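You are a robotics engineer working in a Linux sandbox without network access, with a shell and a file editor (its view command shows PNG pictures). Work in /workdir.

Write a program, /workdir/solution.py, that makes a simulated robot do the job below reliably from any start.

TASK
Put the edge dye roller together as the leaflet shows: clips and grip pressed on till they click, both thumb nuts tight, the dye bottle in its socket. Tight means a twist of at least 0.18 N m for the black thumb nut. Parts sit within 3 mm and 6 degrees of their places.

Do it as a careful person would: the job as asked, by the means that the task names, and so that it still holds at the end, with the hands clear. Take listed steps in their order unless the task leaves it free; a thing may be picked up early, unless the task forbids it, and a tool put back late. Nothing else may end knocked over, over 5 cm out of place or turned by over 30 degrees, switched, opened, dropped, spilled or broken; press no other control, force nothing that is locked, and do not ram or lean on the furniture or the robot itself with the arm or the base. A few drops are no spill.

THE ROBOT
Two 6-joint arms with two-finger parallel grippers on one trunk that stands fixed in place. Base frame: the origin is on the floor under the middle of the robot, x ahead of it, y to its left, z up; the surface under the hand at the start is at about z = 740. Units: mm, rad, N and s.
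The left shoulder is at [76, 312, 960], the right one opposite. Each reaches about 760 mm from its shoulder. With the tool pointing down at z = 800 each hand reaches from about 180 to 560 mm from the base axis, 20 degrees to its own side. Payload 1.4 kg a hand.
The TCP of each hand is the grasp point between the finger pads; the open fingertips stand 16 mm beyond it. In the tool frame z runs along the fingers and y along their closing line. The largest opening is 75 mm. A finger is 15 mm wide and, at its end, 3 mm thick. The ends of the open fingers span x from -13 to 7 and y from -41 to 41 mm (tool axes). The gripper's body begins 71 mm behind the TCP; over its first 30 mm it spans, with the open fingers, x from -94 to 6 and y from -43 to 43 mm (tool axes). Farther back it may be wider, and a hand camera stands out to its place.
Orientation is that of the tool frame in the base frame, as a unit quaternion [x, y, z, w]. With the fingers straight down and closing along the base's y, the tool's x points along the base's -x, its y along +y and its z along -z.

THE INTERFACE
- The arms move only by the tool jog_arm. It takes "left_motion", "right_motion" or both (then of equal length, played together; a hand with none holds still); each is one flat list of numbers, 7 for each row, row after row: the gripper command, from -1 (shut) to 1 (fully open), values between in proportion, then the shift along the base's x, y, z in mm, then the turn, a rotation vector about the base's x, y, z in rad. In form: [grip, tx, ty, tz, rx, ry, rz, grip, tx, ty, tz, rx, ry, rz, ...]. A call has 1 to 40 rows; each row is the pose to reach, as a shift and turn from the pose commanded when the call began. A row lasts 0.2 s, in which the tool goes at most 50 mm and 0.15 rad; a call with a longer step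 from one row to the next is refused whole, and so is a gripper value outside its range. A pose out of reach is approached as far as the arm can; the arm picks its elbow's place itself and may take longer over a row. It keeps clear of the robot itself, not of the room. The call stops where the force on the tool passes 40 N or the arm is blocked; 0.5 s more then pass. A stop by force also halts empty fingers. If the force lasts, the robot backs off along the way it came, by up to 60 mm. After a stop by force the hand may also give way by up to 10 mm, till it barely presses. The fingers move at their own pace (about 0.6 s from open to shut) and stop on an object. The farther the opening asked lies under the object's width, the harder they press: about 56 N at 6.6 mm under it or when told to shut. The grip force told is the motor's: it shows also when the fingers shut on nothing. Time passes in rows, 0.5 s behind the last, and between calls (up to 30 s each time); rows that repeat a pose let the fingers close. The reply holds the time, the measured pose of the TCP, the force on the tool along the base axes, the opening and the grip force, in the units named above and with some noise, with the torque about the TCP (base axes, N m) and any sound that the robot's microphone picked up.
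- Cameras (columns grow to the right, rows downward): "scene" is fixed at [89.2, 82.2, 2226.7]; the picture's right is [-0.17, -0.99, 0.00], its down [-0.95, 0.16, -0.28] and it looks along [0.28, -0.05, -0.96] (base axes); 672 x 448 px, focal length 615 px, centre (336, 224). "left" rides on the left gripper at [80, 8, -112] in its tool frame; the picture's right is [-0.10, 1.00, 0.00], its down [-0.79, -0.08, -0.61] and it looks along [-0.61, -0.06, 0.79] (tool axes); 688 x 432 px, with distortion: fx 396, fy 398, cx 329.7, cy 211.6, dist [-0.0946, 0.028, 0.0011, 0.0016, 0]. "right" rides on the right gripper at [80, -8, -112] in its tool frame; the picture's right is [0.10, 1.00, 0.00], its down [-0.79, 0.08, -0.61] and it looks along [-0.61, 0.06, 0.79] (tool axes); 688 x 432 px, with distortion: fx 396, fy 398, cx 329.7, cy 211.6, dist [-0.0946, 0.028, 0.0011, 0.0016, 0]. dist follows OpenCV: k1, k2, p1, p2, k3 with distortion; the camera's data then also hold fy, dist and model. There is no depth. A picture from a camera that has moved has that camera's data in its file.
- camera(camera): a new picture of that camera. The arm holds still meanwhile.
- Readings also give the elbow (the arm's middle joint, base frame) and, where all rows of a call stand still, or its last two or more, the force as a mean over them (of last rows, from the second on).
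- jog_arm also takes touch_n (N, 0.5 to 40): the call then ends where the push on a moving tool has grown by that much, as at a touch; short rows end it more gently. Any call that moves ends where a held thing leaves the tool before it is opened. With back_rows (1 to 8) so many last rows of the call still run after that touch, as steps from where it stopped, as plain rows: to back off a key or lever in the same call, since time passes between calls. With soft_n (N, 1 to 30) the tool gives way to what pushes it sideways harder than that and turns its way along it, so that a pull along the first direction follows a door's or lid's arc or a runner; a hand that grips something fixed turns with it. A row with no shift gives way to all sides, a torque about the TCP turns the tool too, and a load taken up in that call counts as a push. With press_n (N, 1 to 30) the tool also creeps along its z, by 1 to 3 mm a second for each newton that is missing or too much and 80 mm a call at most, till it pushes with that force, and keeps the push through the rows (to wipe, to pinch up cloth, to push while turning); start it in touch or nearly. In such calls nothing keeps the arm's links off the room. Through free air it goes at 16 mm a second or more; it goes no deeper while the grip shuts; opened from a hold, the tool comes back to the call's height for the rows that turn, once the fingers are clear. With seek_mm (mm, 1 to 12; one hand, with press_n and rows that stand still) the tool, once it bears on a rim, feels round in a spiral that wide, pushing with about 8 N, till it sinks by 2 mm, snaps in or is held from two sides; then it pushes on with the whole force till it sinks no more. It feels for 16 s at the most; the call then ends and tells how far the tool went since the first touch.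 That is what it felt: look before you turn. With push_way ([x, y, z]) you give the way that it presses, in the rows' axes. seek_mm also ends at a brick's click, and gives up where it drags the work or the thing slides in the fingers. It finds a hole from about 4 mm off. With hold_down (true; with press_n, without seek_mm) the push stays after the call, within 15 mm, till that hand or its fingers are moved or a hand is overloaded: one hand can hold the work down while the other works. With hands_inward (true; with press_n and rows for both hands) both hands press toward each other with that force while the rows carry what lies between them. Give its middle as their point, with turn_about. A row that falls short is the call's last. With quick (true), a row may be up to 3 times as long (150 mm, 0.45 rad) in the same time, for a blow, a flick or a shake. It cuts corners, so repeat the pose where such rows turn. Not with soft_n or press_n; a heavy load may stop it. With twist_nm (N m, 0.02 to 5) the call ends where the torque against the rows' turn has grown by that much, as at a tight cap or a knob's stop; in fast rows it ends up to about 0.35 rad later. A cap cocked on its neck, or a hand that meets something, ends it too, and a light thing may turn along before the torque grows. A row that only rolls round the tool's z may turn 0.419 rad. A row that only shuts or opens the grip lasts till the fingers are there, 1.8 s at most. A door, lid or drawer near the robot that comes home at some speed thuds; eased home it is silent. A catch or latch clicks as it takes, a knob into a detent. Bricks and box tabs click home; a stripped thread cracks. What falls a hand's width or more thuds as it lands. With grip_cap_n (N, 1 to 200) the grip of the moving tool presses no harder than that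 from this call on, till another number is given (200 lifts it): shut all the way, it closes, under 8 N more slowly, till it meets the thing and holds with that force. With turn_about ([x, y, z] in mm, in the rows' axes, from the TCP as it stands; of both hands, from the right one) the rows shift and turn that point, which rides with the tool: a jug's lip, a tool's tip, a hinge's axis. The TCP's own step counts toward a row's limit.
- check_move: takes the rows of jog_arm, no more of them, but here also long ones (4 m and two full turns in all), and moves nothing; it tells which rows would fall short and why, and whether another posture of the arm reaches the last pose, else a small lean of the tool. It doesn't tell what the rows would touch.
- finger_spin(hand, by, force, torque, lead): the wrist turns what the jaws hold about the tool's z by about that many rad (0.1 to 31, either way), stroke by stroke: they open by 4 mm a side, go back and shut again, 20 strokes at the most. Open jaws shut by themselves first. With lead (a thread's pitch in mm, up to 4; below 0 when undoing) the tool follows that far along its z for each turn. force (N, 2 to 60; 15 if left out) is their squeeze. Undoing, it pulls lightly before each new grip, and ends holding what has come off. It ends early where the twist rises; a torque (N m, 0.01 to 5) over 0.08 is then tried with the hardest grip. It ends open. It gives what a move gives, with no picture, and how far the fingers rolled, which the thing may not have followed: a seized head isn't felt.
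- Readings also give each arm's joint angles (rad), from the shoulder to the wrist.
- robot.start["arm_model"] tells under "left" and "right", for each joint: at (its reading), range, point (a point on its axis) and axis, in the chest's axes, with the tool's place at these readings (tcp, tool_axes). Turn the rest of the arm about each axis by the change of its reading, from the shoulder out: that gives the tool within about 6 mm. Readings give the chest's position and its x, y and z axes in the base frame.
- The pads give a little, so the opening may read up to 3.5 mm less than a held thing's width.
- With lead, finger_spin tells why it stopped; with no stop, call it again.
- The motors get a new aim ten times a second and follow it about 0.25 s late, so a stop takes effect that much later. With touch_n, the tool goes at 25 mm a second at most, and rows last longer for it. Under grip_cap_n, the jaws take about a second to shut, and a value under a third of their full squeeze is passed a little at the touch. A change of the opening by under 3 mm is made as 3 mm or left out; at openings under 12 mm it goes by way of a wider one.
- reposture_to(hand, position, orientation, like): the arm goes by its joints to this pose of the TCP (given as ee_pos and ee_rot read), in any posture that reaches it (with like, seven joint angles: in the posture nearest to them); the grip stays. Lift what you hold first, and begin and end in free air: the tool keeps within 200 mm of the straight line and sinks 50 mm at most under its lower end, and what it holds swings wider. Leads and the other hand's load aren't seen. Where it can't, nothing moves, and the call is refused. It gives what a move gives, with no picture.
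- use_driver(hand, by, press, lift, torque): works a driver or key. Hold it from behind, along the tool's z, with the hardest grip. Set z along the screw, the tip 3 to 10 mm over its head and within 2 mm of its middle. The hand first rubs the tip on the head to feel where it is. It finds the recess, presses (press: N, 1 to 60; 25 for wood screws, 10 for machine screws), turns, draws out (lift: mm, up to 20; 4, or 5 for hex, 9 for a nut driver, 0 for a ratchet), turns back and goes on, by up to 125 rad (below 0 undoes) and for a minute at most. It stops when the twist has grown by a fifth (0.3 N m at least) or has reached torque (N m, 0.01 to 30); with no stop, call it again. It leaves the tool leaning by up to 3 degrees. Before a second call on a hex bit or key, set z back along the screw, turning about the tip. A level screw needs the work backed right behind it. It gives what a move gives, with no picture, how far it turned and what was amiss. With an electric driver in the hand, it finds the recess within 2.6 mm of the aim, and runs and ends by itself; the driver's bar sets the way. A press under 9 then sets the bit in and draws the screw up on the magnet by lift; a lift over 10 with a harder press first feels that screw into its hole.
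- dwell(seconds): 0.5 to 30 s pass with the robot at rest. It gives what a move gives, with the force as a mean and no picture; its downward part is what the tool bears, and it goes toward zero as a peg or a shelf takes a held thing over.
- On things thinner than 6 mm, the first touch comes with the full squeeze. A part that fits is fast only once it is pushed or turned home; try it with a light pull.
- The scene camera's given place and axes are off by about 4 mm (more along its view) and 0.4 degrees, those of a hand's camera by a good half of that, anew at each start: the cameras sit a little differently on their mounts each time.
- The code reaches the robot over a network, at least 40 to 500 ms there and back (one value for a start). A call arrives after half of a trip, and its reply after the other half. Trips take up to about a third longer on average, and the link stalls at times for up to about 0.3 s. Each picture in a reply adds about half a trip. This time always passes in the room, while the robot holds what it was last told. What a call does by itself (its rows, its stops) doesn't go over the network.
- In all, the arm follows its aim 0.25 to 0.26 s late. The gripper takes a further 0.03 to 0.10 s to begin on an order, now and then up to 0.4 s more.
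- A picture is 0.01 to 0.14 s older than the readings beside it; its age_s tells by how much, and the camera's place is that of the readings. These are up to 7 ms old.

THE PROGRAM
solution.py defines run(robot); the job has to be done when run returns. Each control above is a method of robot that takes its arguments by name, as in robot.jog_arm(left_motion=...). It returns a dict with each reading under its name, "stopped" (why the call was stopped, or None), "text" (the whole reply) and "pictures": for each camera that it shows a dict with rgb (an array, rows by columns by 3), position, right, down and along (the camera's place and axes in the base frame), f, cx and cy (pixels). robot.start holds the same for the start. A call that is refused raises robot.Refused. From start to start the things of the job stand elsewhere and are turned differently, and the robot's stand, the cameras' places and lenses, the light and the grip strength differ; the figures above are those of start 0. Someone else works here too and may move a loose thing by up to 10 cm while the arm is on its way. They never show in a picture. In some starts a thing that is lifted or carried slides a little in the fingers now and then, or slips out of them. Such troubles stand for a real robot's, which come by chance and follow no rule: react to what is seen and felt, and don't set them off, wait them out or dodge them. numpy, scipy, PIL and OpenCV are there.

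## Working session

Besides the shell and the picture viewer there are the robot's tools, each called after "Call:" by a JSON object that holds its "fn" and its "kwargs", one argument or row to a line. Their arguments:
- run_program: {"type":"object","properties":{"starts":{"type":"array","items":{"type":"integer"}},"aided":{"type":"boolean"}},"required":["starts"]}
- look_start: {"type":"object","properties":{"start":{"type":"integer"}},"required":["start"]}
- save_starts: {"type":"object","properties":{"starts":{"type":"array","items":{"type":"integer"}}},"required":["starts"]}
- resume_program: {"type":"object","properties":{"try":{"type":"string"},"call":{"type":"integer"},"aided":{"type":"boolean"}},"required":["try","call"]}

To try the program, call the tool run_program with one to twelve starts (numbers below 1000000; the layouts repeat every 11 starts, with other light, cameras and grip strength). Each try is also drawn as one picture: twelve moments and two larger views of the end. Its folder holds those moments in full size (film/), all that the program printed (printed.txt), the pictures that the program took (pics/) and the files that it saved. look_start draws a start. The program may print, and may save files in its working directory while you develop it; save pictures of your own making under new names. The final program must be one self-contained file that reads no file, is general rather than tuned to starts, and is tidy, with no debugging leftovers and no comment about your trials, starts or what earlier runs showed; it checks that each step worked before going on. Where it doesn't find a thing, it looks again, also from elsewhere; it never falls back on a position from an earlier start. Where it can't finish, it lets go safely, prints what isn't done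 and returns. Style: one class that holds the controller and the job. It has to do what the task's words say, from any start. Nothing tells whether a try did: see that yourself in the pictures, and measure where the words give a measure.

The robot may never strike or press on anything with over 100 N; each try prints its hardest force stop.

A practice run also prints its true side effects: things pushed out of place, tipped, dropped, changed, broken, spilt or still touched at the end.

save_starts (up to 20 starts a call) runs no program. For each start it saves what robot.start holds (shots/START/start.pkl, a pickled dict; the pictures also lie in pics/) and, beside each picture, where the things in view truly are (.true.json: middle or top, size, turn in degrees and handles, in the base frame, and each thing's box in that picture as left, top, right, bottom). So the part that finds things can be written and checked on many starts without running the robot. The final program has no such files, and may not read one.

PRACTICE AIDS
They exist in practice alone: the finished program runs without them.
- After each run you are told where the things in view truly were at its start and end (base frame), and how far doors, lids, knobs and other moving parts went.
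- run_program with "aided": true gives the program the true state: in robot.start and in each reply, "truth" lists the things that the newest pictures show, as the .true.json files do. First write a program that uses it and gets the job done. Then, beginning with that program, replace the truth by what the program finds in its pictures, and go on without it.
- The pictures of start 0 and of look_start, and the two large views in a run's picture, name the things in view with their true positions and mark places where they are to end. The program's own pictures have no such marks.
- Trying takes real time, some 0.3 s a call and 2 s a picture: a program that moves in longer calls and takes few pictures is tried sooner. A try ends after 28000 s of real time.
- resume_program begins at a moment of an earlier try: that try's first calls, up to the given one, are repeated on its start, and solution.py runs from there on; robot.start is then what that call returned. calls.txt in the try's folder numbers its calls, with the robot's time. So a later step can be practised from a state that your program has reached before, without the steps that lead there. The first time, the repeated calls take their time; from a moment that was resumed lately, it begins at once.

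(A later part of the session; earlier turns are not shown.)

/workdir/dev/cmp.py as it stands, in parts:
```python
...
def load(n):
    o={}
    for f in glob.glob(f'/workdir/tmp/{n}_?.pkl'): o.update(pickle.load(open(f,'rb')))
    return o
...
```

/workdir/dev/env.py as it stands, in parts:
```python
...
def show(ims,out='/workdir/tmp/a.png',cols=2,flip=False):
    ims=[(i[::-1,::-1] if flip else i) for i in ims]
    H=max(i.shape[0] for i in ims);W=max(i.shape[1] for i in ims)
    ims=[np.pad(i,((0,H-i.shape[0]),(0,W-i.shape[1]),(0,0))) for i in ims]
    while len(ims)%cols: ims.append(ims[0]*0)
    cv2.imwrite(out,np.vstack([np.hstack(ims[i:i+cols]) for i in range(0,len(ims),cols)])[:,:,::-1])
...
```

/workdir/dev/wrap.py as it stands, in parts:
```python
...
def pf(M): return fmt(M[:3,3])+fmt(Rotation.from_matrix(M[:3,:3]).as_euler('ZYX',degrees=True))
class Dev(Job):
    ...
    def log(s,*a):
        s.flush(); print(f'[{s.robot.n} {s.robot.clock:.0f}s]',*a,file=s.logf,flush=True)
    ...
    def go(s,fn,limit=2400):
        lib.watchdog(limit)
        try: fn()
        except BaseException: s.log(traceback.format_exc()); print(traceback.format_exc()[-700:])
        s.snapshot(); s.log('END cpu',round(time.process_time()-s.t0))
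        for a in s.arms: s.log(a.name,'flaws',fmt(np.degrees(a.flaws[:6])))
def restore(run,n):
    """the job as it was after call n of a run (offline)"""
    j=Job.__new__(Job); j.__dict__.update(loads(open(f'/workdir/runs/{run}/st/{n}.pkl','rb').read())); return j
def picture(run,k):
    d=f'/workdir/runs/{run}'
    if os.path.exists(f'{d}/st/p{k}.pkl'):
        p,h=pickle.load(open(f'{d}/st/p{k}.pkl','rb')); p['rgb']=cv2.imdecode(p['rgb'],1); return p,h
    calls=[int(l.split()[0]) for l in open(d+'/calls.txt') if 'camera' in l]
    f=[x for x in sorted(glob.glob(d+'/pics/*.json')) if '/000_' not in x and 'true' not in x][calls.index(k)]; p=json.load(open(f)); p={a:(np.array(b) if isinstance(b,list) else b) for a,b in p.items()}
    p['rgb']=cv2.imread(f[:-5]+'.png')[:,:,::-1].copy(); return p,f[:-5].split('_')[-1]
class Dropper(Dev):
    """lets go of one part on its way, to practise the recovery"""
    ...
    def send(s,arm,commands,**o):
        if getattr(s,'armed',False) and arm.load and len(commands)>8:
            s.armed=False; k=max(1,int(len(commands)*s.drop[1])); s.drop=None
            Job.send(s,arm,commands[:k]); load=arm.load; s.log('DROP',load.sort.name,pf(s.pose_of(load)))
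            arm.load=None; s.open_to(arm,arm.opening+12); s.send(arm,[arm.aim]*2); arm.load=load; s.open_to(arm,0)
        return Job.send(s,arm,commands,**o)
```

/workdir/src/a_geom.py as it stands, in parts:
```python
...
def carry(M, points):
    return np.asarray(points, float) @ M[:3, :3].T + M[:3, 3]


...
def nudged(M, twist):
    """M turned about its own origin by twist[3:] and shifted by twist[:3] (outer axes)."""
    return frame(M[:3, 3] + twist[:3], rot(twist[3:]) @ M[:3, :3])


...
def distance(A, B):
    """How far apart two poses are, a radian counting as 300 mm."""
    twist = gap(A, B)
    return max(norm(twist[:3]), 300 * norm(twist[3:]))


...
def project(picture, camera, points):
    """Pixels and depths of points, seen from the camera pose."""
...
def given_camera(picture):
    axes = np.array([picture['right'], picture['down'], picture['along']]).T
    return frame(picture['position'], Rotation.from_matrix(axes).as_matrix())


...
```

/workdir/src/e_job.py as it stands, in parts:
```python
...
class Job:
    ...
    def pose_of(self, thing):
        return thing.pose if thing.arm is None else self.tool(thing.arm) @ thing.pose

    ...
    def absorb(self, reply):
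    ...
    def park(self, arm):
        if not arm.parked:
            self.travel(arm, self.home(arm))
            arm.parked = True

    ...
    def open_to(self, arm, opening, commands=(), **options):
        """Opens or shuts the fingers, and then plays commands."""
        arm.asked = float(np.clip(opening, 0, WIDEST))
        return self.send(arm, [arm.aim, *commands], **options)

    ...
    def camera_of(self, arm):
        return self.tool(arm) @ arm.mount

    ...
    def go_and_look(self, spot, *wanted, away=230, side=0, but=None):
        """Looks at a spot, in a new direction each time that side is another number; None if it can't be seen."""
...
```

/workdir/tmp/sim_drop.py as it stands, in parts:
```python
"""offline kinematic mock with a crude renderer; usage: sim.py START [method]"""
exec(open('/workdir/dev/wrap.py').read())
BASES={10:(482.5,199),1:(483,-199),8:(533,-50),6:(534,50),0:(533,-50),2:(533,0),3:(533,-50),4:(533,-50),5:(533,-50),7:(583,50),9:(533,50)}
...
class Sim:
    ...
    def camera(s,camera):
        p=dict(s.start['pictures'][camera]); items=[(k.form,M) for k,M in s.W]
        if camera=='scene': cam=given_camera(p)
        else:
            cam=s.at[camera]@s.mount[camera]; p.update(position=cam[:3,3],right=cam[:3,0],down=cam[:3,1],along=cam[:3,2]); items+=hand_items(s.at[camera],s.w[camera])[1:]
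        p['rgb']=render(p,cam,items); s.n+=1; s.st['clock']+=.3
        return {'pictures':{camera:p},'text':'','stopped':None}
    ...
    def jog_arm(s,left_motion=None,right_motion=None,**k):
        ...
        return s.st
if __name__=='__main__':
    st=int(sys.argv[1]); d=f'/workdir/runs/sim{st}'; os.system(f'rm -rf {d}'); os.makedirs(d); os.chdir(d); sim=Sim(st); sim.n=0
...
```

View /workdir/tmp/a.png

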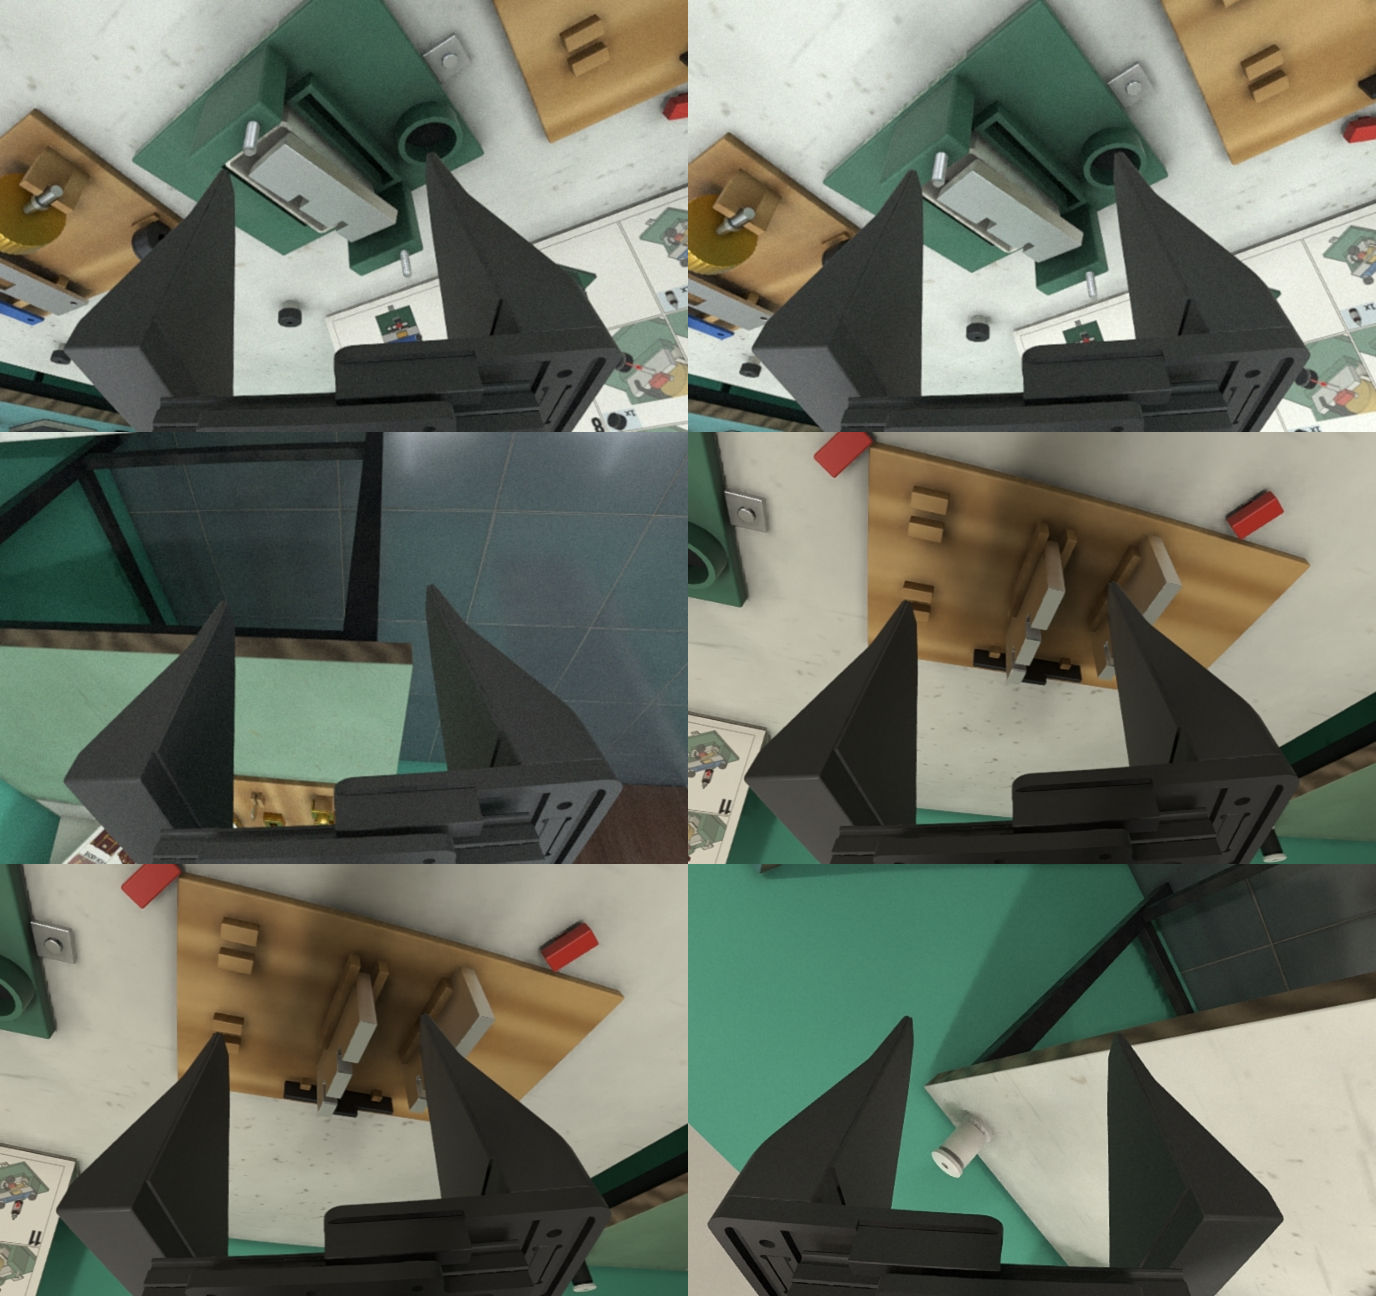

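```bash
cd /workdir; grep -v '^       pic' runs/020_start149/log.txt | grep -B3 -A6 'LOST' | cut -c1-170 | head -14; for s in 143 151; do grep -v '^       pic' runs/020_start$s/log.txt | grep -A14 'DROP' | grep 'DROP\|recog\|PICK\|FOUND' | cut -c1-130; done
python3 - <<'E'
s=open('/workdir/dev/wrap.py').read()
i=s.index("            Job.send(s,arm,commands[:k])")
s=s[:i]+'''            rows=[]
            for c in commands[:k+3]:
                b=rows[-1] if rows else arm.aim; n=int(distance(c,b)/44)+1; rows+=[nudged(b,gap(c,b)*(i+1)/n) for i in range(n)]
            rows=rows[:40]; load=arm.load; g=min(1,2*(arm.opening+14)/WIDEST-1)
            r=s.robot.jog_arm(**{arm.name+'_motion':[float(v) for i,row in enumerate(rows) for v in (g if i>=len(rows)-4 else -1,*gap(row,arm.aim))]})
            s.absorb(r); arm.aim=arm.read if r['stopped'] else rows[-1]; s.log('DROP',load.sort.name,pf(s.pose_of(load))); s.open_to(arm,0)
        return Job.send(s,arm,commands,**o)
class Collector(Dropper):
    def find(s,sort):
        if s.drop is not None or sort is not CHEEK: return Dropper.find(s,sort)
        spot=carry(s.hints['cheek'][-1],sort.middle)
        for away,side in ((250,0),(290,1),(250,-1)):
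            s.go_and_look(spot,away=away,side=side); s.log('VIEW',s.robot.n)
        for arm in s.arms: s.park(arm)
        s.robot.camera(camera='scene'); s.log('SCENE',s.robot.n); json.dump(s.robot.truth,open('truth.json','w'),default=lambda o:np.asarray(o).tolist())
        raise SystemExit
'''
open('/workdir/dev/wrap.py','w').write(s)
E
cat > solution.py <<'E'
exec(open('/workdir/dev/wrap.py').read())
def run(robot):
    st=int(os.getcwd().split('start')[-1]); j=Collector(robot); j.drop=('cheek',0.15+0.7*((st*5)%12)/11,1); j.go(j.work,900)
E
sed -e "s/j=Dev(\(.*\))/j=Collector(\1); j.drop=('cheek',.5,1)/" dev/sim.py > tmp/sim_drop.py; timeout 200 python3 tmp/sim_drop.py 3 100 2>&1 | tail -4 | cut -c1-200; grep -v '^       pic' runs/sim3/log.txt | grep -A12 'DROP' | cut -c1-160 | head -20
```

```text
[93 211s] == fit the cheek
[93 211s] PICK cheek (409.2 296.3 748.4)(10.2 -0.4 0.1) left seat 1 cost 1.8 w 10 skew (0 0 0) z (0.38 0.07 -0.92) x (-0.91 -0.16 -0.39) -> z (0.39 0.00 -0.92) x (-0.92 0
[102 227s]    !! stopped in row 12 (left hand): the held thing left the tool; the commanded pose is now the measured one
[102 227s] LOST cheek has slipped out
[102 227s] MISHAP the cheek has slipped out
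[103 230s] == find the cheek
[105 232s] recognise cheek (410 296 771) 50 0.70 (410.6 296.2 747.4)(11.2 -0.8 -0.0) 
       cheek:0.70(0.9 0.2 -0.6)1.1
[107 236s] FOUND cheek (410.0 296.1 747.8)(11.3 -0.6 -0.0)
[107 236s] == fit the cheek
[83 230s] DROP cheek (526.1 133.8 869.5)(-5.7 1.1 -0.2)
[89 239s] recognise cheek (528 134 764) 50 0.75 (526.0 133.6 747.9)(-5.8 -0.1 -0.1) 
[91 244s] FOUND cheek (526.1 133.4 748.0)(-5.7 -0.2 -0.0)
[91 244s] PICK cheek (526.1 133.4 748.0)(-5.7 -0.2 -0.0) left seat 1 cost 2.3 w 10 skew (0 0 0) z (0.50 -0.05 -0.86) x (-0.86 0.09
[133 298s] DROP cheek (499.5 195.2 866.8)(12.7 -0.4 -0.6)
[139 307s] recognise cheek (504 194 764) 50 0.83 (495.7 204.1 770.6)(8.6 -0.3 -112.9) askew
[141 311s] FOUND cheek (495.5 204.0 770.9)(8.6 -0.4 -113.0)
[141 311s] PICK cheek (495.5 204.0 770.9)(8.6 -0.4 -113.0) left seat None cost 37.1 w 46 skew (0 0 0) z (0.19 -0.36 -0.91) x (-0.9
[165 352s] recognise cheek (307 -61 745) 50 0.64 (284.1 -61.7 744.9)(-90.6 -0.8 -90.5) 
[167 356s] FOUND cheek (283.9 -61.7 744.7)(-90.7 -0.7 -90.4)
    def h(*a): raise SystemExit('WATCHDOG')
               ^^^^^^^^^^^^^^^^^^^^^^^^^^^^
SystemExit: WATCHDOG
```

```bash
cd /workdir; grep -v '^       pic' runs/sim3/log.txt | grep '==\|PICK\|MISH\|DROP' | cut -c1-120 | tail -22; diff dev/sim.py tmp/sim_drop.py | cut -c1-200; tail -28 dev/wrap.py | cut -c1-170
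```

```text
[0 0s] == find the base
[5 13s] == find the parts board
[8 22s] == find the roller rest
[11 30s] == find the bottle
[16 42s] == find the trough
[20 50s] == find the nut
[25 63s] == find the nut
[29 73s] == find the clip
[34 87s] == find the clip
[38 93s] == fit the trough
[38 93s] PICK trough (500.1 472.0 739.3)(53.2 -0.2 0.5) left seat 0 cost 2.5 w 52 skew (0 0 0) z (0.36 0.49 -0.79) x (-0
[98 271s] MISHAP the trough does not seem to sit
[99 275s] == fit the trough
[99 275s] MISHAP the trough cannot be brought to its place
[100 278s] == find the trough
[184 476s] MISHAP no trough can be found
[185 479s] == find the trough
85c85
<     j=Dev(sim)
---
>     j=Collector(sim); j.drop=('cheek',.5,1)
    f=[x for x in sorted(glob.glob(d+'/pics/*.json')) if '/000_' not in x and 'true' not in x][calls.index(k)]; p=json.load(open(f)); p={a:(np.array(b) if isinstance(b,li
    p['rgb']=cv2.imread(f[:-5]+'.png')[:,:,::-1].copy(); return p,f[:-5].split('_')[-1]
class Dropper(Dev):
    """lets go of one part on its way, to practise the recovery"""
    def insert(s,move):
        s.count=getattr(s,'count',Counter()); s.count[move.thing.sort.name]+=1
        s.armed=s.drop is not None and s.drop[0]==move.thing.sort.name and s.count[s.drop[0]]==s.drop[2]
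        try: return Dev.insert(s,move)
        finally: s.armed=False
    def send(s,arm,commands,**o):
        if getattr(s,'armed',False) and arm.load and len(commands)>8:
            s.armed=False; k=max(1,int(len(commands)*s.drop[1])); s.drop=None
            rows=[]
            for c in commands[:k+3]:
                b=rows[-1] if rows else arm.aim; n=int(distance(c,b)/44)+1; rows+=[nudged(b,gap(c,b)*(i+1)/n) for i in range(n)]
            rows=rows[:40]; load=arm.load; g=min(1,2*(arm.opening+14)/WIDEST-1)
            r=s.robot.jog_arm(**{arm.name+'_motion':[float(v) for i,row in enumerate(rows) for v in (g if i>=len(rows)-4 else -1,*gap(row,arm.aim))]})
            s.absorb(r); arm.aim=arm.read if r['stopped'] else rows[-1]; s.log('DROP',load.sort.name,pf(s.pose_of(load))); s.open_to(arm,0)
        return Job.send(s,arm,commands,**o)
class Collector(Dropper):
    def find(s,sort):
        if s.drop is not None or sort is not CHEEK: return Dropper.find(s,sort)
        spot=carry(s.hints['cheek'][-1],sort.middle)
        for away,side in ((250,0),(290,1),(250,-1)):
            s.go_and_look(spot,away=away,side=side); s.log('VIEW',s.robot.n)
        for arm in s.arms: s.park(arm)
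        s.robot.camera(camera='scene'); s.log('SCENE',s.robot.n); json.dump(s.robot.truth,open('truth.json','w'),default=lambda o:np.asarray(o).tolist())
        raise SystemExit
```

```bash
cd /workdir; timeout 200 python3 tmp/sim_drop.py 6 60 2>&1 | tail -2 | cut -c1-200; grep -v '^       pic' runs/sim6/log.txt | grep -A7 'DROP' | cut -c1-160 | head -20
```

```text
SystemExit

[101 210s] DROP cheek (534.1 119.1 869.6)(1.5 -0.6 -0.2)
[102 211s] LOST cheek has slipped out
[102 211s] MISHAP the cheek has slipped out
[103 214s] == find the cheek
[105 216s] VIEW 105
[107 218s] VIEW 107
[109 222s] VIEW 109
[111 227s] SCENE 111
```

Call:
{"fn": "run_program", "kwargs": {
  "starts": [12,13,14,16,17,18,19,20,21,22,23,27],
  "aided": true
}}

```text
start 12: the program ran to its end; ended at 218 s after 94 calls; force stops 0; side effects: none; picture: runs/021_start12/film.png
truly, at the start (base frame, mm): dye trough middle [259.0, 140.0, 754.0], turned -148.0 degrees; small dye bottle middle [390.0, -31.0, 756.0], turned -178.0 degrees; bearing cheek middle [548.0, 149.0, 772.0], turned -105.0 degrees; bearing cheek middle [533.0, 91.0, 772.0], turned -105.0 degrees; black wiper bar middle [625.0, 87.0, 761.0], turned -105.0 degrees; brass roller middle [427.0, -437.0, 781.0], turned 166.0 degrees; steel work plate middle [442.0, -582.0, 763.0], turned -104.0 degrees; blue guide fence middle [425.0, -654.0, 771.0], turned -104.0 degrees; red bearing clip middle [446.0, -318.0, 747.0], turned 143.0 degrees; red bearing clip middle [655.0, 43.0, 747.0], turned 115.0 degrees; black turning grip middle [524.0, -415.0, 765.0], turned -104.0 degrees; black thumb nut middle [344.0, -206.0, 752.0], turned -35.0 degrees; black thumb nut middle [667.0, -337.0, 752.0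], turned -46.0 degrees; roller rest middle [454.0, -533.0, 762.0], turned -104.0 degrees
truly, at the end (base frame, mm): dye trough middle [483.0, -200.0, 766.0], turned 90.0 degrees; small dye bottle middle [390.0, -31.0, 756.0], turned -178.0 degrees; bearing cheek middle [548.0, 149.0, 772.0], turned -105.0 degrees; bearing cheek middle [537.0, 115.0, 762.0], turned 75.0 degrees; black wiper bar middle [625.0, 87.0, 761.0], turned -105.0 degrees; brass roller middle [427.0, -437.0, 781.0], turned 166.0 degrees; steel work plate middle [442.0, -582.0, 763.0], turned -104.0 degrees; blue guide fence middle [425.0, -654.0, 771.0], turned -104.0 degrees; red bearing clip middle [446.0, -318.0, 747.0], turned 143.0 degrees; red bearing clip middle [655.0, 43.0, 747.0], turned 115.0 degrees; black turning grip middle [524.0, -415.0, 765.0], turned -104.0 degrees; black thumb nut middle [344.0, -206.0, 752.0], turned -35.0 degrees; black thumb nut middle [667.0, -337.0, 752.0], turned -46.0 degrees; roller rest middle [454.0, -533.0, 762.0], turned -104.0 degrees
While trying to fit the cheek: the cheek has slipped out.
Traceback (most recent call last):
  File "<string>", line 71, in go
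  File "/workdir/src/e_job.py", line 1149, in work
    method(subject)
    ~~~~~~^^^^^^^^^
  File "<string>", line 110, in find
SystemExit

start 13: the program ran to its end; ended at 253 s after 120 calls; force stops 0; side effects: none; picture: runs/021_start13/film.png
truly, at the start (base frame, mm): dye trough middle [398.0, 382.0, 763.0], turned 158.0 degrees; small dye bottle middle [503.0, 533.0, 756.0], turned 19.0 degrees; bearing cheek middle [473.0, 322.0, 772.0], turned -71.0 degrees; bearing cheek middle [492.0, 265.0, 772.0], turned -71.0 degrees; black wiper bar middle [571.0, 313.0, 761.0], turned -71.0 degrees; brass roller middle [534.0, -246.0, 781.0], turned 158.0 degrees; steel work plate middle [529.0, -392.0, 763.0], turned -112.0 degrees; blue guide fence middle [501.0, -461.0, 771.0], turned -112.0 degrees; red bearing clip middle [660.0, -21.0, 747.0], turned 33.0 degrees; red bearing clip middle [526.0, -1.0, 759.0], turned 98.0 degrees; black turning grip middle [634.0, -238.0, 765.0], turned -112.0 degrees; black thumb nut middle [362.0, -116.0, 752.0], turned -31.0 degrees; black thumb nut middle [364.0, -20.0, 752.0], turned 111.0 degrees; roller parts board middle [510.0, 308.0, 750.0], turned -71.0 degrees; roller rest middle [548.0, -344.0, 762.0], turned -112.0 degrees
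truly, at the end (base frame, mm): dye trough middle [532.0, 1.0, 766.0], turned 90.0 degrees; small dye bottle middle [503.0, 533.0, 756.0], turned 19.0 degrees; bearing cheek middle [473.0, 322.0, 772.0], turned -71.0 degrees; bearing cheek middle [541.0, 233.0, 772.0], turned -72.0 degrees; black wiper bar middle [571.0, 313.0, 761.0], turned -71.0 degrees; brass roller middle [534.0, -246.0, 781.0], turned 158.0 degrees; steel work plate middle [529.0, -392.0, 763.0], turned -112.0 degrees; blue guide fence middle [501.0, -461.0, 771.0], turned -112.0 degrees; red bearing clip middle [660.0, -21.0, 747.0], turned 33.0 degrees; red bearing clip middle [381.0, -223.0, 747.0], turned 31.0 degrees; black turning grip middle [634.0, -238.0, 765.0], turned -112.0 degrees; black thumb nut middle [362.0, -116.0, 752.0], turned -31.0 degrees; black thumb nut middle [364.0, -20.0, 752.0], turned 111.0 degrees
While trying to fit the cheek: the cheek has slipped out.
Traceback (most recent call last):
  File "<string>", line 71, in go
  File "/workdir/src/e_job.py", line 1149, in work
    method(subject)
    ~~~~~~^^^^^^^^^
  File "<string>", line 110, in find
SystemExit

start 14: the program ran to its end; ended at 266 s after 120 calls; force stops 0; side effects: none; picture: runs/021_start14/film.png
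truly, at the start (base frame, mm): dye trough middle [500.0, 471.0, 754.0], turned -37.0 degrees; small dye bottle middle [734.0, 278.0, 789.0], turned -108.0 degrees; bearing cheek middle [529.0, 266.0, 772.0], turned -92.0 degrees; bearing cheek middle [527.0, 206.0, 772.0], turned -92.0 degrees; black wiper bar middle [617.0, 222.0, 761.0], turned -92.0 degrees; brass roller middle [417.0, -236.0, 781.0], turned 171.0 degrees; steel work plate middle [444.0, -379.0, 763.0], turned -99.0 degrees; blue guide fence middle [432.0, -452.0, 771.0], turned -99.0 degrees; red bearing clip middle [662.0, 180.0, 747.0], turned -27.0 degrees; red bearing clip middle [428.0, 284.0, 747.0], turned 176.0 degrees; black turning grip middle [512.0, -205.0, 765.0], turned -99.0 degrees; black thumb nut middle [585.0, -581.0, 752.0], turned -7.0 degrees; black thumb nut middle [703.0, -226.0, 752.0], turned -65.0 degrees; roller rest middle [452.0, -328.0, 762.0], turned -99.0 degrees
truly, at the end (base frame, mm): dye trough middle [534.0, -50.0, 766.0], turned -91.0 degrees; small dye bottle middle [734.0, 278.0, 789.0], turned -108.0 degrees; bearing cheek middle [529.0, 266.0, 772.0], turned -92.0 degrees; bearing cheek middle [557.0, 22.0, 773.0], turned 71.0 degrees; black wiper bar middle [617.0, 222.0, 761.0], turned -92.0 degrees; brass roller middle [417.0, -236.0, 781.0], turned 171.0 degrees; steel work plate middle [444.0, -379.0, 763.0], turned -99.0 degrees; blue guide fence middle [432.0, -452.0, 771.0], turned -99.0 degrees; red bearing clip middle [662.0, 180.0, 747.0], turned -27.0 degrees; red bearing clip middle [428.0, 284.0, 747.0], turned 176.0 degrees; black turning grip middle [512.0, -205.0, 765.0], turned -99.0 degrees; black thumb nut middle [522.0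, -533.0, 752.0], turned -9.0 degrees; black thumb nut middle [703.0, -226.0, 752.0], turned -65.0 degrees
While trying to fit the cheek: the cheek has slipped out.
While trying to fit the cheek: the cheek has slipped out.
Traceback (most recent call last):
  File "<string>", line 71, in go
  File "/workdir/src/e_job.py", line 1149, in work
    method(subject)
    ~~~~~~^^^^^^^^^
  File "<string>", line 110, in find
SystemExit

start 16: the program ran to its end; ended at 211 s after 89 calls; force stops 0; side effects: none; picture: runs/021_start16/film.png
truly, at the start (base frame, mm): dye trough middle [546.0, 399.0, 763.0], turned -47.0 degrees; small dye bottle middle [756.0, 382.0, 789.0], turned -171.0 degrees; bearing cheek middle [503.0, 292.0, 772.0], turned -91.0 degrees; bearing cheek middle [502.0, 232.0, 772.0], turned -91.0 degrees; black wiper bar middle [592.0, 251.0, 761.0], turned -91.0 degrees; brass roller middle [505.0, -296.0, 781.0], turned 159.0 degrees; steel work plate middle [502.0, -442.0, 763.0], turned -111.0 degrees; blue guide fence middle [475.0, -511.0, 771.0], turned -111.0 degrees; red bearing clip middle [407.0, 247.0, 747.0], turned 120.0 degrees; red bearing clip middle [669.0, -50.0, 747.0], turned 153.0 degrees; black turning grip middle [605.0, -287.0, 765.0], turned -111.0 degrees; black thumb nut middle [662.0, 104.0, 752.0], turned -11.0 degrees; black thumb nut middle [387.0, -67.0, 752.0], turned 148.0 degrees; roller rest middle [520.0, -394.0, 762.0], turned -111.0 degrees; roller parts board middle [533.0, 267.0, 750.0], turned -91.0 degrees
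truly, at the end (base frame, mm): dye trough middle [533.0, -50.0, 766.0], turned -90.0 degrees; small dye bottle middle [756.0, 382.0, 789.0], turned -171.0 degrees; bearing cheek middle [503.0, 292.0, 772.0], turned -91.0 degrees; bearing cheek middle [568.0, 104.0, 750.0], turned -91.0 degrees; black wiper bar middle [592.0, 251.0, 761.0], turned -91.0 degrees; brass roller middle [505.0, -296.0, 781.0], turned 159.0 degrees; steel work plate middle [502.0, -442.0, 763.0], turned -111.0 degrees; blue guide fence middle [475.0, -511.0, 771.0], turned -111.0 degrees; red bearing clip middle [407.0, 247.0, 747.0], turned 120.0 degrees; red bearing clip middle [669.0, -50.0, 747.0], turned 153.0 degrees; black turning grip middle [605.0, -287.0, 765.0], turned -111.0 degrees; black thumb nut middle [662.0, 104.0, 752.0], turned -11.0 degrees; black thumb nut middle [387.0, -67.0, 752.0], turned 148.0 degrees
While trying to fit the cheek: the cheek has slipped out.
Traceback (most recent call last):
  File "<string>", line 71, in go
  File "/workdir/src/e_job.py", line 1149, in work
    method(subject)
    ~~~~~~^^^^^^^^^
  File "<string>", line 110, in find
SystemExit

start 17: the program ran to its end; ended at 279 s after 118 calls; force stops 0; side effects: none; picture: runs/021_start17/film.png
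truly, at the start (base frame, mm): dye trough middle [652.0, 233.0, 754.0], turned -86.0 degrees; small dye bottle middle [470.0, 131.0, 768.0], turned 14.0 degrees; bearing cheek middle [398.0, 354.0, 772.0], turned -80.0 degrees; bearing cheek middle [409.0, 295.0, 772.0], turned -80.0 degrees; black wiper bar middle [494.0, 330.0, 761.0], turned -80.0 degrees; brass roller middle [416.0, -182.0, 781.0], turned 152.0 degrees; steel work plate middle [396.0, -326.0, 763.0], turned -118.0 degrees; blue guide fence middle [361.0, -392.0, 771.0], turned -118.0 degrees; red bearing clip middle [426.0, 52.0, 747.0], turned -35.0 degrees; red bearing clip middle [424.0, 232.0, 756.0], turned 30.0 degrees; black turning grip middle [516.0, -184.0, 765.0], turned -118.0 degrees; black thumb nut middle [682.0, 114.0, 752.0], turned -48.0 degrees; black thumb nut middle [654.0, -62.0, 752.0], turned -104.0 degrees; roller parts board middle [432.0, 334.0, 750.0], turned -80.0 degrees; roller rest middle [419.0, -281.0, 762.0], turned -118.0 degrees
truly, at the end (base frame, mm): dye trough middle [533.0, 50.0, 766.0], turned -90.0 degrees; small dye bottle middle [292.0, 90.0, 756.0], turned 0.0 degrees; bearing cheek middle [398.0, 354.0, 772.0], turned -80.0 degrees; bearing cheek middle [415.0, 295.0, 772.0], turned -80.0 degrees; black wiper bar middle [494.0, 330.0, 761.0], turned -80.0 degrees; brass roller middle [416.0, -182.0, 781.0], turned 152.0 degrees; steel work plate middle [396.0, -326.0, 763.0], turned -118.0 degrees; blue guide fence middle [361.0, -392.0, 771.0], turned -118.0 degrees; red bearing clip middle [426.0, 52.0, 747.0], turned -35.0 degrees; red bearing clip middle [424.0, 232.0, 756.0], turned 30.0 degrees; black turning grip middle [516.0,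 -184.0, 765.0], turned -118.0 degrees; black thumb nut middle [682.0, 114.0, 752.0], turned -48.0 degrees; black thumb nut middle [654.0, -62.0, 752.0], turned -104.0 degrees
While trying to fit the cheek: the cheek has slipped out.
Traceback (most recent call last):
  File "<string>", line 71, in go
  File "/workdir/src/e_job.py", line 1149, in work
    method(subject)
    ~~~~~~^^^^^^^^^
  File "<string>", line 110, in find
SystemExit

start 18: the program ran to its end; ended at 231 s after 90 calls; force stops 0; side effects: none; picture: runs/021_start18/film.png
truly, at the start (base frame, mm): dye trough middle [440.0, 486.0, 763.0], turned -166.0 degrees; small dye bottle middle [707.0, 416.0, 789.0], turned -98.0 degrees; bearing cheek middle [489.0, 373.0, 772.0], turned -92.0 degrees; bearing cheek middle [486.0, 313.0, 772.0], turned -92.0 degrees; black wiper bar middle [577.0, 329.0, 761.0], turned -92.0 degrees; brass roller middle [430.0, -175.0, 781.0], turned -176.0 degrees; steel work plate middle [489.0, -308.0, 763.0], turned -86.0 degrees; blue guide fence middle [494.0, -383.0, 771.0], turned -86.0 degrees; red bearing clip middle [503.0, 173.0, 747.0], turned -104.0 degrees; red bearing clip middle [630.0, 168.0, 747.0], turned 48.0 degrees; black turning grip middle [517.0, -124.0, 765.0], turned -86.0 degrees; black thumb nut middle [530.0, -494.0, 752.0], turned -33.0 degrees; black thumb nut middle [735.0, -214.0, 752.0], turned 127.0 degrees; roller rest middle [485.0, -258.0, 762.0], turned -86.0 degrees; roller parts board middle [518.0, 347.0, 750.0], turned -92.0 degrees
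truly, at the end (base frame, mm): dye trough middle [582.0, 51.0, 766.0], turned 90.0 degrees; small dye bottle middle [707.0, 416.0, 789.0], turned -98.0 degrees; bearing cheek middle [489.0, 373.0, 772.0], turned -92.0 degrees; bearing cheek middle [559.0, 237.0, 760.0], turned -2.0 degrees; black wiper bar middle [577.0, 329.0, 761.0], turned -92.0 degrees; brass roller middle [430.0, -175.0, 781.0], turned -176.0 degrees; steel work plate middle [489.0, -308.0, 763.0], turned -86.0 degrees; blue guide fence middle [494.0, -383.0, 771.0], turned -86.0 degrees; red bearing clip middle [503.0, 173.0, 747.0], turned -104.0 degrees; red bearing clip middle [630.0, 168.0, 747.0], turned 48.0 degrees; black turning grip middle [517.0, -124.0, 765.0], turned -86.0 degrees; black thumb nut middle [530.0, -494.0, 752.0], turned -33.0 degrees; black thumb nut middle [735.0, -214.0, 752.0], turned 127.0 degrees
While trying to fit the cheek: the cheek has slipped out.
Traceback (most recent call last):
  File "<string>", line 71, in go
  File "/workdir/src/e_job.py", line 1149, in work
    method(subject)
    ~~~~~~^^^^^^^^^
  File "<string>", line 110, in find
SystemExit

start 19: the program ran to its end; ended at 443 s after 170 calls; force stops 0; side effects: none; picture: runs/021_start19/film.png
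truly, at the start (base frame, mm): dye trough middle [364.0, 333.0, 763.0], turned 103.0 degrees; small dye bottle middle [673.0, 212.0, 789.0], turned 105.0 degrees; bearing cheek middle [447.0, 252.0, 772.0], turned -75.0 degrees; bearing cheek middle [463.0, 194.0, 772.0], turned -75.0 degrees; black wiper bar middle [544.0, 237.0, 761.0], turned -75.0 degrees; brass roller middle [409.0, -231.0, 781.0], turned 167.0 degrees; steel work plate middle [425.0, -376.0, 763.0], turned -103.0 degrees; blue guide fence middle [407.0, -448.0, 771.0], turned -103.0 degrees; red bearing clip middle [418.0, 8.0, 747.0], turned -54.0 degrees; red bearing clip middle [552.0, 435.0, 747.0], turned 111.0 degrees; black turning grip middle [506.0, -208.0, 765.0], turned -103.0 degrees; black thumb nut middle [650.0, -57.0, 752.0], turned 107.0 degrees; black thumb nut middle [616.0, -237.0, 752.0], turned -159.0 degrees; roller rest middle [437.0, -326.0, 762.0], turned -103.0 degrees; roller parts board middle [482.0, 236.0, 750.0], turned -75.0 degrees
truly, at the end (base frame, mm): dye trough middle [532.0, -50.0, 766.0], turned -90.0 degrees; small dye bottle middle [673.0, 212.0, 789.0], turned 105.0 degrees; bearing cheek middle [447.0, 252.0, 772.0], turned -75.0 degrees; bearing cheek middle [528.0, -31.0, 783.0], turned 90.0 degrees; black wiper bar middle [544.0, 237.0, 761.0], turned -75.0 degrees; brass roller middle [409.0, -231.0, 781.0], turned 167.0 degrees; steel work plate middle [425.0, -376.0, 763.0], turned -103.0 degrees; blue guide fence middle [407.0, -448.0, 771.0], turned -103.0 degrees; red bearing clip middle [418.0, 8.0, 747.0], turned -54.0 degrees; red bearing clip middle [552.0, 435.0, 747.0], turned 111.0 degrees; black turning grip middle [506.0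, -208.0, 765.0], turned -103.0 degrees; black thumb nut middle [650.0, -57.0, 752.0], turned 107.0 degrees; black thumb nut middle [616.0, -237.0, 752.0], turned -159.0 degrees
While trying to fit the cheek: the cheek has slipped out.
Traceback (most recent call last):
  File "<string>", line 71, in go
  File "/workdir/src/e_job.py", line 1149, in work
    method(subject)
    ~~~~~~^^^^^^^^^
  File "<string>", line 110, in find
SystemExit

start 20: the program ran to its end; ended at 205 s after 93 calls; force stops 0; side effects: none; picture: runs/021_start20/film.png
truly, at the start (base frame, mm): dye trough middle [348.0, 356.0, 754.0], turned 119.0 degrees; small dye bottle middle [547.0, 551.0, 789.0], turned -63.0 degrees; bearing cheek middle [508.0, 375.0, 772.0], turned -90.0 degrees; bearing cheek middle [508.0, 315.0, 772.0], turned -90.0 degrees; black wiper bar middle [598.0, 335.0, 761.0], turned -90.0 degrees; brass roller middle [435.0, -165.0, 781.0], turned -179.0 degrees; steel work plate middle [488.0, -300.0, 763.0], turned -89.0 degrees; blue guide fence middle [489.0, -375.0, 771.0], turned -89.0 degrees; red bearing clip middle [432.0, 280.0, 747.0], turned 169.0 degrees; red bearing clip middle [667.0, 241.0, 747.0], turned -138.0 degrees; black turning grip middle [524.0, -118.0, 765.0], turned -89.0 degrees; black thumb nut middle [351.0, -14.0, 752.0], turned 19.0 degrees; black thumb nut middle [690.0, -75.0, 752.0], turned -8.0 degrees; roller rest middle [487.0, -249.0, 762.0], turned -89.0 degrees; roller parts board middle [538.0, 350.0, 750.0], turned -90.0 degrees
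truly, at the end (base frame, mm): dye trough middle [532.0, 51.0, 766.0], turned 90.0 degrees; small dye bottle middle [547.0, 551.0, 789.0], turned -63.0 degrees; bearing cheek middle [508.0, 375.0, 772.0], turned -90.0 degrees; bearing cheek middle [522.0, 340.0, 762.0], turned 90.0 degrees; black wiper bar middle [598.0, 335.0, 761.0], turned -90.0 degrees; brass roller middle [435.0, -165.0, 781.0], turned -179.0 degrees; steel work plate middle [488.0, -300.0, 763.0], turned -89.0 degrees; blue guide fence middle [489.0, -375.0, 771.0], turned -89.0 degrees; red bearing clip middle [432.0, 280.0, 747.0], turned 169.0 degrees; red bearing clip middle [667.0, 241.0, 747.0], turned -138.0 degrees; black turning grip middle [524.0, -118.0, 765.0], turned -89.0 degrees; black thumb nut middle [351.0, -14.0, 752.0], turned 19.0 degrees; black thumb nut middle [690.0, -75.0, 752.0], turned -8.0 degrees
While trying to fit the cheek: the cheek has slipped out.
Traceback (most recent call last):
  File "<string>", line 71, in go
  File "/workdir/src/e_job.py", line 1149, in work
    method(subject)
    ~~~~~~^^^^^^^^^
  File "<string>", line 110, in find
SystemExit

start 21: the program ran to its end; ended at 224 s after 101 calls; force stops 0; side effects: none; picture: runs/021_start21/film.png
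truly, at the start (base frame, mm): dye trough middle [670.0, 349.0, 754.0], turned -100.0 degrees; small dye bottle middle [319.0, 294.0, 789.0], turned -51.0 degrees; bearing cheek middle [463.0, 554.0, 772.0], turned -86.0 degrees; bearing cheek middle [466.0, 495.0, 772.0], turned -86.0 degrees; black wiper bar middle [555.0, 520.0, 761.0], turned -86.0 degrees; brass roller middle [530.0, -15.0, 781.0], turned 157.0 degrees; steel work plate middle [522.0, -161.0, 763.0], turned -113.0 degrees; blue guide fence middle [493.0, -229.0, 771.0], turned -113.0 degrees; red bearing clip middle [384.0, 602.0, 747.0], turned 66.0 degrees; red bearing clip middle [423.0, 368.0, 748.0], turned 51.0 degrees; black turning grip middle [630.0, -9.0, 765.0], turned -113.0 degrees; black thumb nut middle [661.0, -49.0, 761.0], turned 64.0 degrees; black thumb nut middle [591.0, 104.0, 752.0], turned 33.0 degrees; roller parts board middle [494.0, 531.0, 750.0], turned -86.0 degrees; roller rest middle [542.0, -114.0, 762.0], turned -113.0 degrees
truly, at the end (base frame, mm): dye trough middle [483.0, 200.0, 766.0], turned -91.0 degrees; small dye bottle middle [319.0, 294.0, 789.0], turned -51.0 degrees; bearing cheek middle [463.0, 554.0, 772.0], turned -86.0 degrees; bearing cheek middle [488.0, 182.0, 783.0], turned -91.0 degrees; black wiper bar middle [555.0, 520.0, 761.0], turned -86.0 degrees; brass roller middle [530.0, -15.0, 781.0], turned 157.0 degrees; steel work plate middle [522.0, -161.0, 763.0], turned -113.0 degrees; blue guide fence middle [493.0, -229.0, 771.0], turned -113.0 degrees; red bearing clip middle [384.0, 602.0, 747.0], turned 66.0 degrees; red bearing clip middle [423.0, 368.0, 748.0], turned 51.0 degrees; black turning grip middle [630.0, -9.0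, 765.0], turned -113.0 degrees; black thumb nut middle [661.0, -49.0, 761.0], turned 64.0 degrees; black thumb nut middle [591.0, 104.0, 752.0], turned 33.0 degrees; roller parts board middle [494.0, 531.0, 750.0], turned -86.0 degrees
While trying to fit the trough: the trough does not seem to sit.
While trying to fit the cheek: the cheek has slipped out.
Traceback (most recent call last):
  File "<string>", line 71, in go
  File "/workdir/src/e_job.py", line 1149, in work
    method(subject)
    ~~~~~~^^^^^^^^^
  File "<string>", line 110, in find
SystemExit

start 22: the program ran to its end; ended at 352 s after 138 calls; force stops 0; side effects: none; picture: runs/021_start22/film.png
truly, at the start (base frame, mm): dye trough middle [550.0, 440.0, 759.0], turned 3.0 degrees; small dye bottle middle [471.0, 356.0, 797.0], turned 77.0 degrees; bearing cheek middle [480.0, 293.0, 772.0], turned -100.0 degrees; bearing cheek middle [470.0, 233.0, 772.0], turned -100.0 degrees; black wiper bar middle [562.0, 238.0, 761.0], turned -100.0 degrees; brass roller middle [497.0, -286.0, 781.0], turned -180.0 degrees; steel work plate middle [547.0, -423.0, 763.0], turned -90.0 degrees; blue guide fence middle [548.0, -497.0, 771.0], turned -90.0 degrees; red bearing clip middle [428.0, 35.0, 747.0], turned 153.0 degrees; red bearing clip middle [653.0, 175.0, 747.0], turned -17.0 degrees; black turning grip middle [586.0, -241.0, 765.0], turned -90.0 degrees; black thumb nut middle [352.0, -235.0, 752.0], turned -77.0 degrees; black thumb nut middle [682.0, -122.0, 752.0], turned -34.0 degrees; roller rest middle [547.0, -372.0, 762.0], turned -90.0 degrees; roller parts board middle [505.0, 263.0, 750.0], turned -100.0 degrees
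truly, at the end (base frame, mm): dye trough middle [534.0, -51.0, 766.0], turned -90.0 degrees; small dye bottle middle [471.0, 356.0, 797.0], turned 77.0 degrees; bearing cheek middle [480.0, 293.0, 772.0], turned -100.0 degrees; bearing cheek middle [471.0, 234.0, 772.0], turned -99.0 degrees; black wiper bar middle [562.0, 238.0, 761.0], turned -100.0 degrees; brass roller middle [497.0, -286.0, 781.0], turned -180.0 degrees; steel work plate middle [547.0, -423.0, 763.0], turned -90.0 degrees; blue guide fence middle [548.0, -497.0, 771.0], turned -90.0 degrees; red bearing clip middle [428.0, 35.0, 747.0], turned 153.0 degrees; red bearing clip middle [653.0, 175.0, 747.0], turned -17.0 degrees; black turning grip middle [586.0, -241.0, 765.0], turned -90.0 degrees; black thumb nut middle [352.0, -235.0, 752.0], turned -77.0 degrees; black thumb nut middle [711.0, -197.0, 752.0], turned -35.0 degrees
While trying to fit the trough: the trough has slipped out.
While trying to fit the cheek: the cheek has slipped out.
Traceback (most recent call last):
  File "<string>", line 71, in go
  File "/workdir/src/e_job.py", line 1149, in work
    method(subject)
    ~~~~~~^^^^^^^^^
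  File "<string>", line 110, in find
SystemExit

start 23: the program ran to its end; ended at 362 s after 123 calls; force stops 0; side effects: none; picture: runs/021_start23/film.png
truly, at the start (base frame, mm): dye trough middle [259.0, 140.0, 754.0], turned -148.0 degrees; small dye bottle middle [390.0, -31.0, 756.0], turned -178.0 degrees; bearing cheek middle [548.0, 149.0, 772.0], turned -105.0 degrees; bearing cheek middle [533.0, 91.0, 772.0], turned -105.0 degrees; black wiper bar middle [625.0, 87.0, 761.0], turned -105.0 degrees; brass roller middle [427.0, -437.0, 781.0], turned 166.0 degrees; steel work plate middle [442.0, -582.0, 763.0], turned -104.0 degrees; blue guide fence middle [425.0, -654.0, 771.0], turned -104.0 degrees; red bearing clip middle [446.0, -318.0, 747.0], turned 143.0 degrees; red bearing clip middle [655.0, 43.0, 747.0], turned 115.0 degrees; black turning grip middle [524.0, -415.0, 765.0], turned -104.0 degrees; black thumb nut middle [344.0, -206.0, 752.0], turned -35.0 degrees; black thumb nut middle [667.0, -337.0, 752.0], turned -46.0 degrees; roller rest middle [454.0, -533.0, 762.0], turned -104.0 degrees
truly, at the end (base frame, mm): dye trough middle [484.0, -200.0, 766.0], turned 89.0 degrees; small dye bottle middle [390.0, -31.0, 756.0], turned -178.0 degrees; bearing cheek middle [548.0, 149.0, 772.0], turned -105.0 degrees; bearing cheek middle [555.0, -82.0, 763.0], turned -92.0 degrees; black wiper bar middle [624.0, 87.0, 761.0], turned -105.0 degrees; brass roller middle [427.0, -437.0, 781.0], turned 166.0 degrees; steel work plate middle [442.0, -582.0, 763.0], turned -104.0 degrees; blue guide fence middle [425.0, -654.0, 771.0], turned -104.0 degrees; red bearing clip middle [446.0, -318.0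, 747.0], turned 143.0 degrees; red bearing clip middle [655.0, 43.0, 747.0], turned 115.0 degrees; black turning grip middle [524.0, -415.0, 765.0], turned -104.0 degrees; black thumb nut middle [344.0, -206.0, 752.0], turned -35.0 degrees; black thumb nut middle [667.0, -337.0, 752.0], turned -46.0 degrees; roller rest middle [454.0, -533.0, 762.0], turned -104.0 degrees
While trying to fit the cheek: the cheek has slipped out.
Traceback (most recent call last):
  File "<string>", line 71, in go
  File "/workdir/src/e_job.py", line 1149, in work
    method(subject)
    ~~~~~~^^^^^^^^^
  File "<string>", line 110, in find
SystemExit

start 27: the program ran to its end; ended at 216 s after 92 calls; force stops 0; side effects: none; picture: runs/021_start27/film.png
truly, at the start (base frame, mm): dye trough middle [546.0, 399.0, 763.0], turned -47.0 degrees; small dye bottle middle [756.0, 382.0, 789.0], turned -171.0 degrees; bearing cheek middle [503.0, 292.0, 772.0], turned -91.0 degrees; bearing cheek middle [502.0, 232.0, 772.0], turned -91.0 degrees; black wiper bar middle [592.0, 251.0, 761.0], turned -91.0 degrees; brass roller middle [505.0, -296.0, 781.0], turned 159.0 degrees; steel work plate middle [502.0, -442.0, 763.0], turned -111.0 degrees; blue guide fence middle [475.0, -511.0, 771.0], turned -111.0 degrees; red bearing clip middle [407.0, 247.0, 747.0], turned 120.0 degrees; red bearing clip middle [669.0, -50.0, 747.0], turned 153.0 degrees; black turning grip middle [605.0, -287.0, 765.0], turned -111.0 degrees; black thumb nut middle [662.0, 104.0, 752.0], turned -11.0 degrees; black thumb nut middle [387.0, -67.0, 752.0], turned 148.0 degrees; roller parts board middle [533.0, 267.0, 750.0], turned -91.0 degrees; roller rest middle [520.0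, -394.0, 762.0], turned -111.0 degrees
truly, at the end (base frame, mm): dye trough middle [532.0, -49.0, 766.0], turned -90.0 degrees; small dye bottle middle [756.0, 382.0, 789.0], turned -171.0 degrees; bearing cheek middle [503.0, 292.0, 772.0], turned -91.0 degrees; bearing cheek middle [495.0, 233.0, 772.0], turned -91.0 degrees; black wiper bar middle [592.0, 251.0, 761.0], turned -91.0 degrees; brass roller middle [505.0, -296.0, 781.0], turned 159.0 degrees; steel work plate middle [502.0, -442.0, 763.0], turned -111.0 degrees; blue guide fence middle [475.0, -511.0, 771.0], turned -111.0 degrees; red bearing clip middle [407.0, 247.0, 747.0], turned 120.0 degrees; red bearing clip middle [669.0, -50.0, 747.0], turned 153.0 degrees; black turning grip middle [605.0, -287.0, 765.0], turned -111.0 degrees; black thumb nut middle [662.0, 104.0, 752.0], turned -11.0 degrees; black thumb nut middle [387.0, -67.0, 752.0], turned 148.0 degrees
While trying to fit the cheek: the cheek has slipped out.
Traceback (most recent call last):
  File "<string>", line 71, in go
  File "/workdir/src/e_job.py", line 1149, in work
    method(subject)
    ~~~~~~^^^^^^^^^
  File "<string>", line 110, in find
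SystemExit
```

```bash
cd /workdir; grep -h -B2 -A4 'left the tool' runs/021_start*/log.txt | grep -v '  pic' | cut -c1-150; python3 -c "
import json;t=json.load(open('runs/021_start12/truth.json'));t=t['things'] if isinstance(t,dict) else t;print([x for x in t if 'cheek' in x['name']])"
cat > tmp/t46.py <<'E'
exec(open('/workdir/dev/wrap.py').read())
CASES={'021_start12':(537,115,762),'021_start13':(541,233,772),'021_start14':(557,22,773),'021_start16':(568,104,750),'021_start17':(415,295,772),'021_start18':(559,237,760),'021_start19':(528,-31,783),'021_start20':(522,340,762),'021_start21':(488,182,783),'021_start22':(471,234,772),'021_start23':(555,-82,763),'021_start27':(495,233,772)}
VIEWS={r:[int(l.split()[-1]) for l in open(f'/workdir/runs/{r}/log.txt') if 'VIEW' in l] for r in CASES}
CASES.update({'020_start146':(533,-21,783),'020_start153':(487,495,772),'020_start143':(526,133.5,771),'020_start151':(498,225,762)})
VIEWS.update({'020_start146':[93,95,97],'020_start153':[146,148,150],'020_start143':[89,91],'020_start151':[139,141]})
def view_of(run,k):
    j=restore(run,k-1); p,h=picture(run,k); arm=j.arms[h=='right']; arm.read=given_camera(p)@inv(arm.given)
    return j,Record(arm=arm,picture=dict(p,levels=p['rgb']*np.median(arm.gains,axis=0).astype('f')))
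if __name__=='__main__':
    ims=[]
    for run,c in CASES.items():
        for k in VIEWS[run][:2]:
            j,v=view_of(run,k); u=project(v.picture,j.camera_of(v.arm),np.array(c,float))[0].astype(int); im=np.pad(v.picture['rgb'],((110,110),(110,110),(0,0)))[max(u[1],0):u[1]+220,max(u[0],0):u[0]+220].copy()
            cv2.putText(im,run[9:],(3,14),0,.5,(255,0,255),1); ims.append(im)
    show(ims,cols=8)
E
timeout 100 python3 tmp/t46.py
```

```text
[94 218s]    !! stopped in row 13 (left hand): the held thing left the tool; the commanded pose is now the measured one
[94 218s] LOST cheek has slipped out
[94 218s] MISHAP the cheek has slipped out
[95 220s] == find the cheek
--
[107 278s] held open 50.8 vs plan (-1.0 0.2 0.2)(0.8 0.1 -1.5)
[108 285s]    !! stopped in row 27 (left hand): the held thing left the tool; the commanded pose is now the measured one
[108 285s] LOST trough has slipped out
[108 285s] MISHAP the trough has slipped out
[109 287s] == find the trough
[{'name': 'bearing cheek', 'centre': [548.0, 149.0, 772.0], 'size': [10.0, 90.0, 46.0], 'yaw': -105.0, 'tilt': 0, 'foot_top_z': [749.0, 795.0]}, {'name': 'bearing cheek', 'centre': [537.0, 115.0, 762.0], 'size': [10.0, 90.0, 46.0], 'yaw': 75.0, 'tilt': 110, 'foot_top_z': [749.0, 775.0]}]
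```

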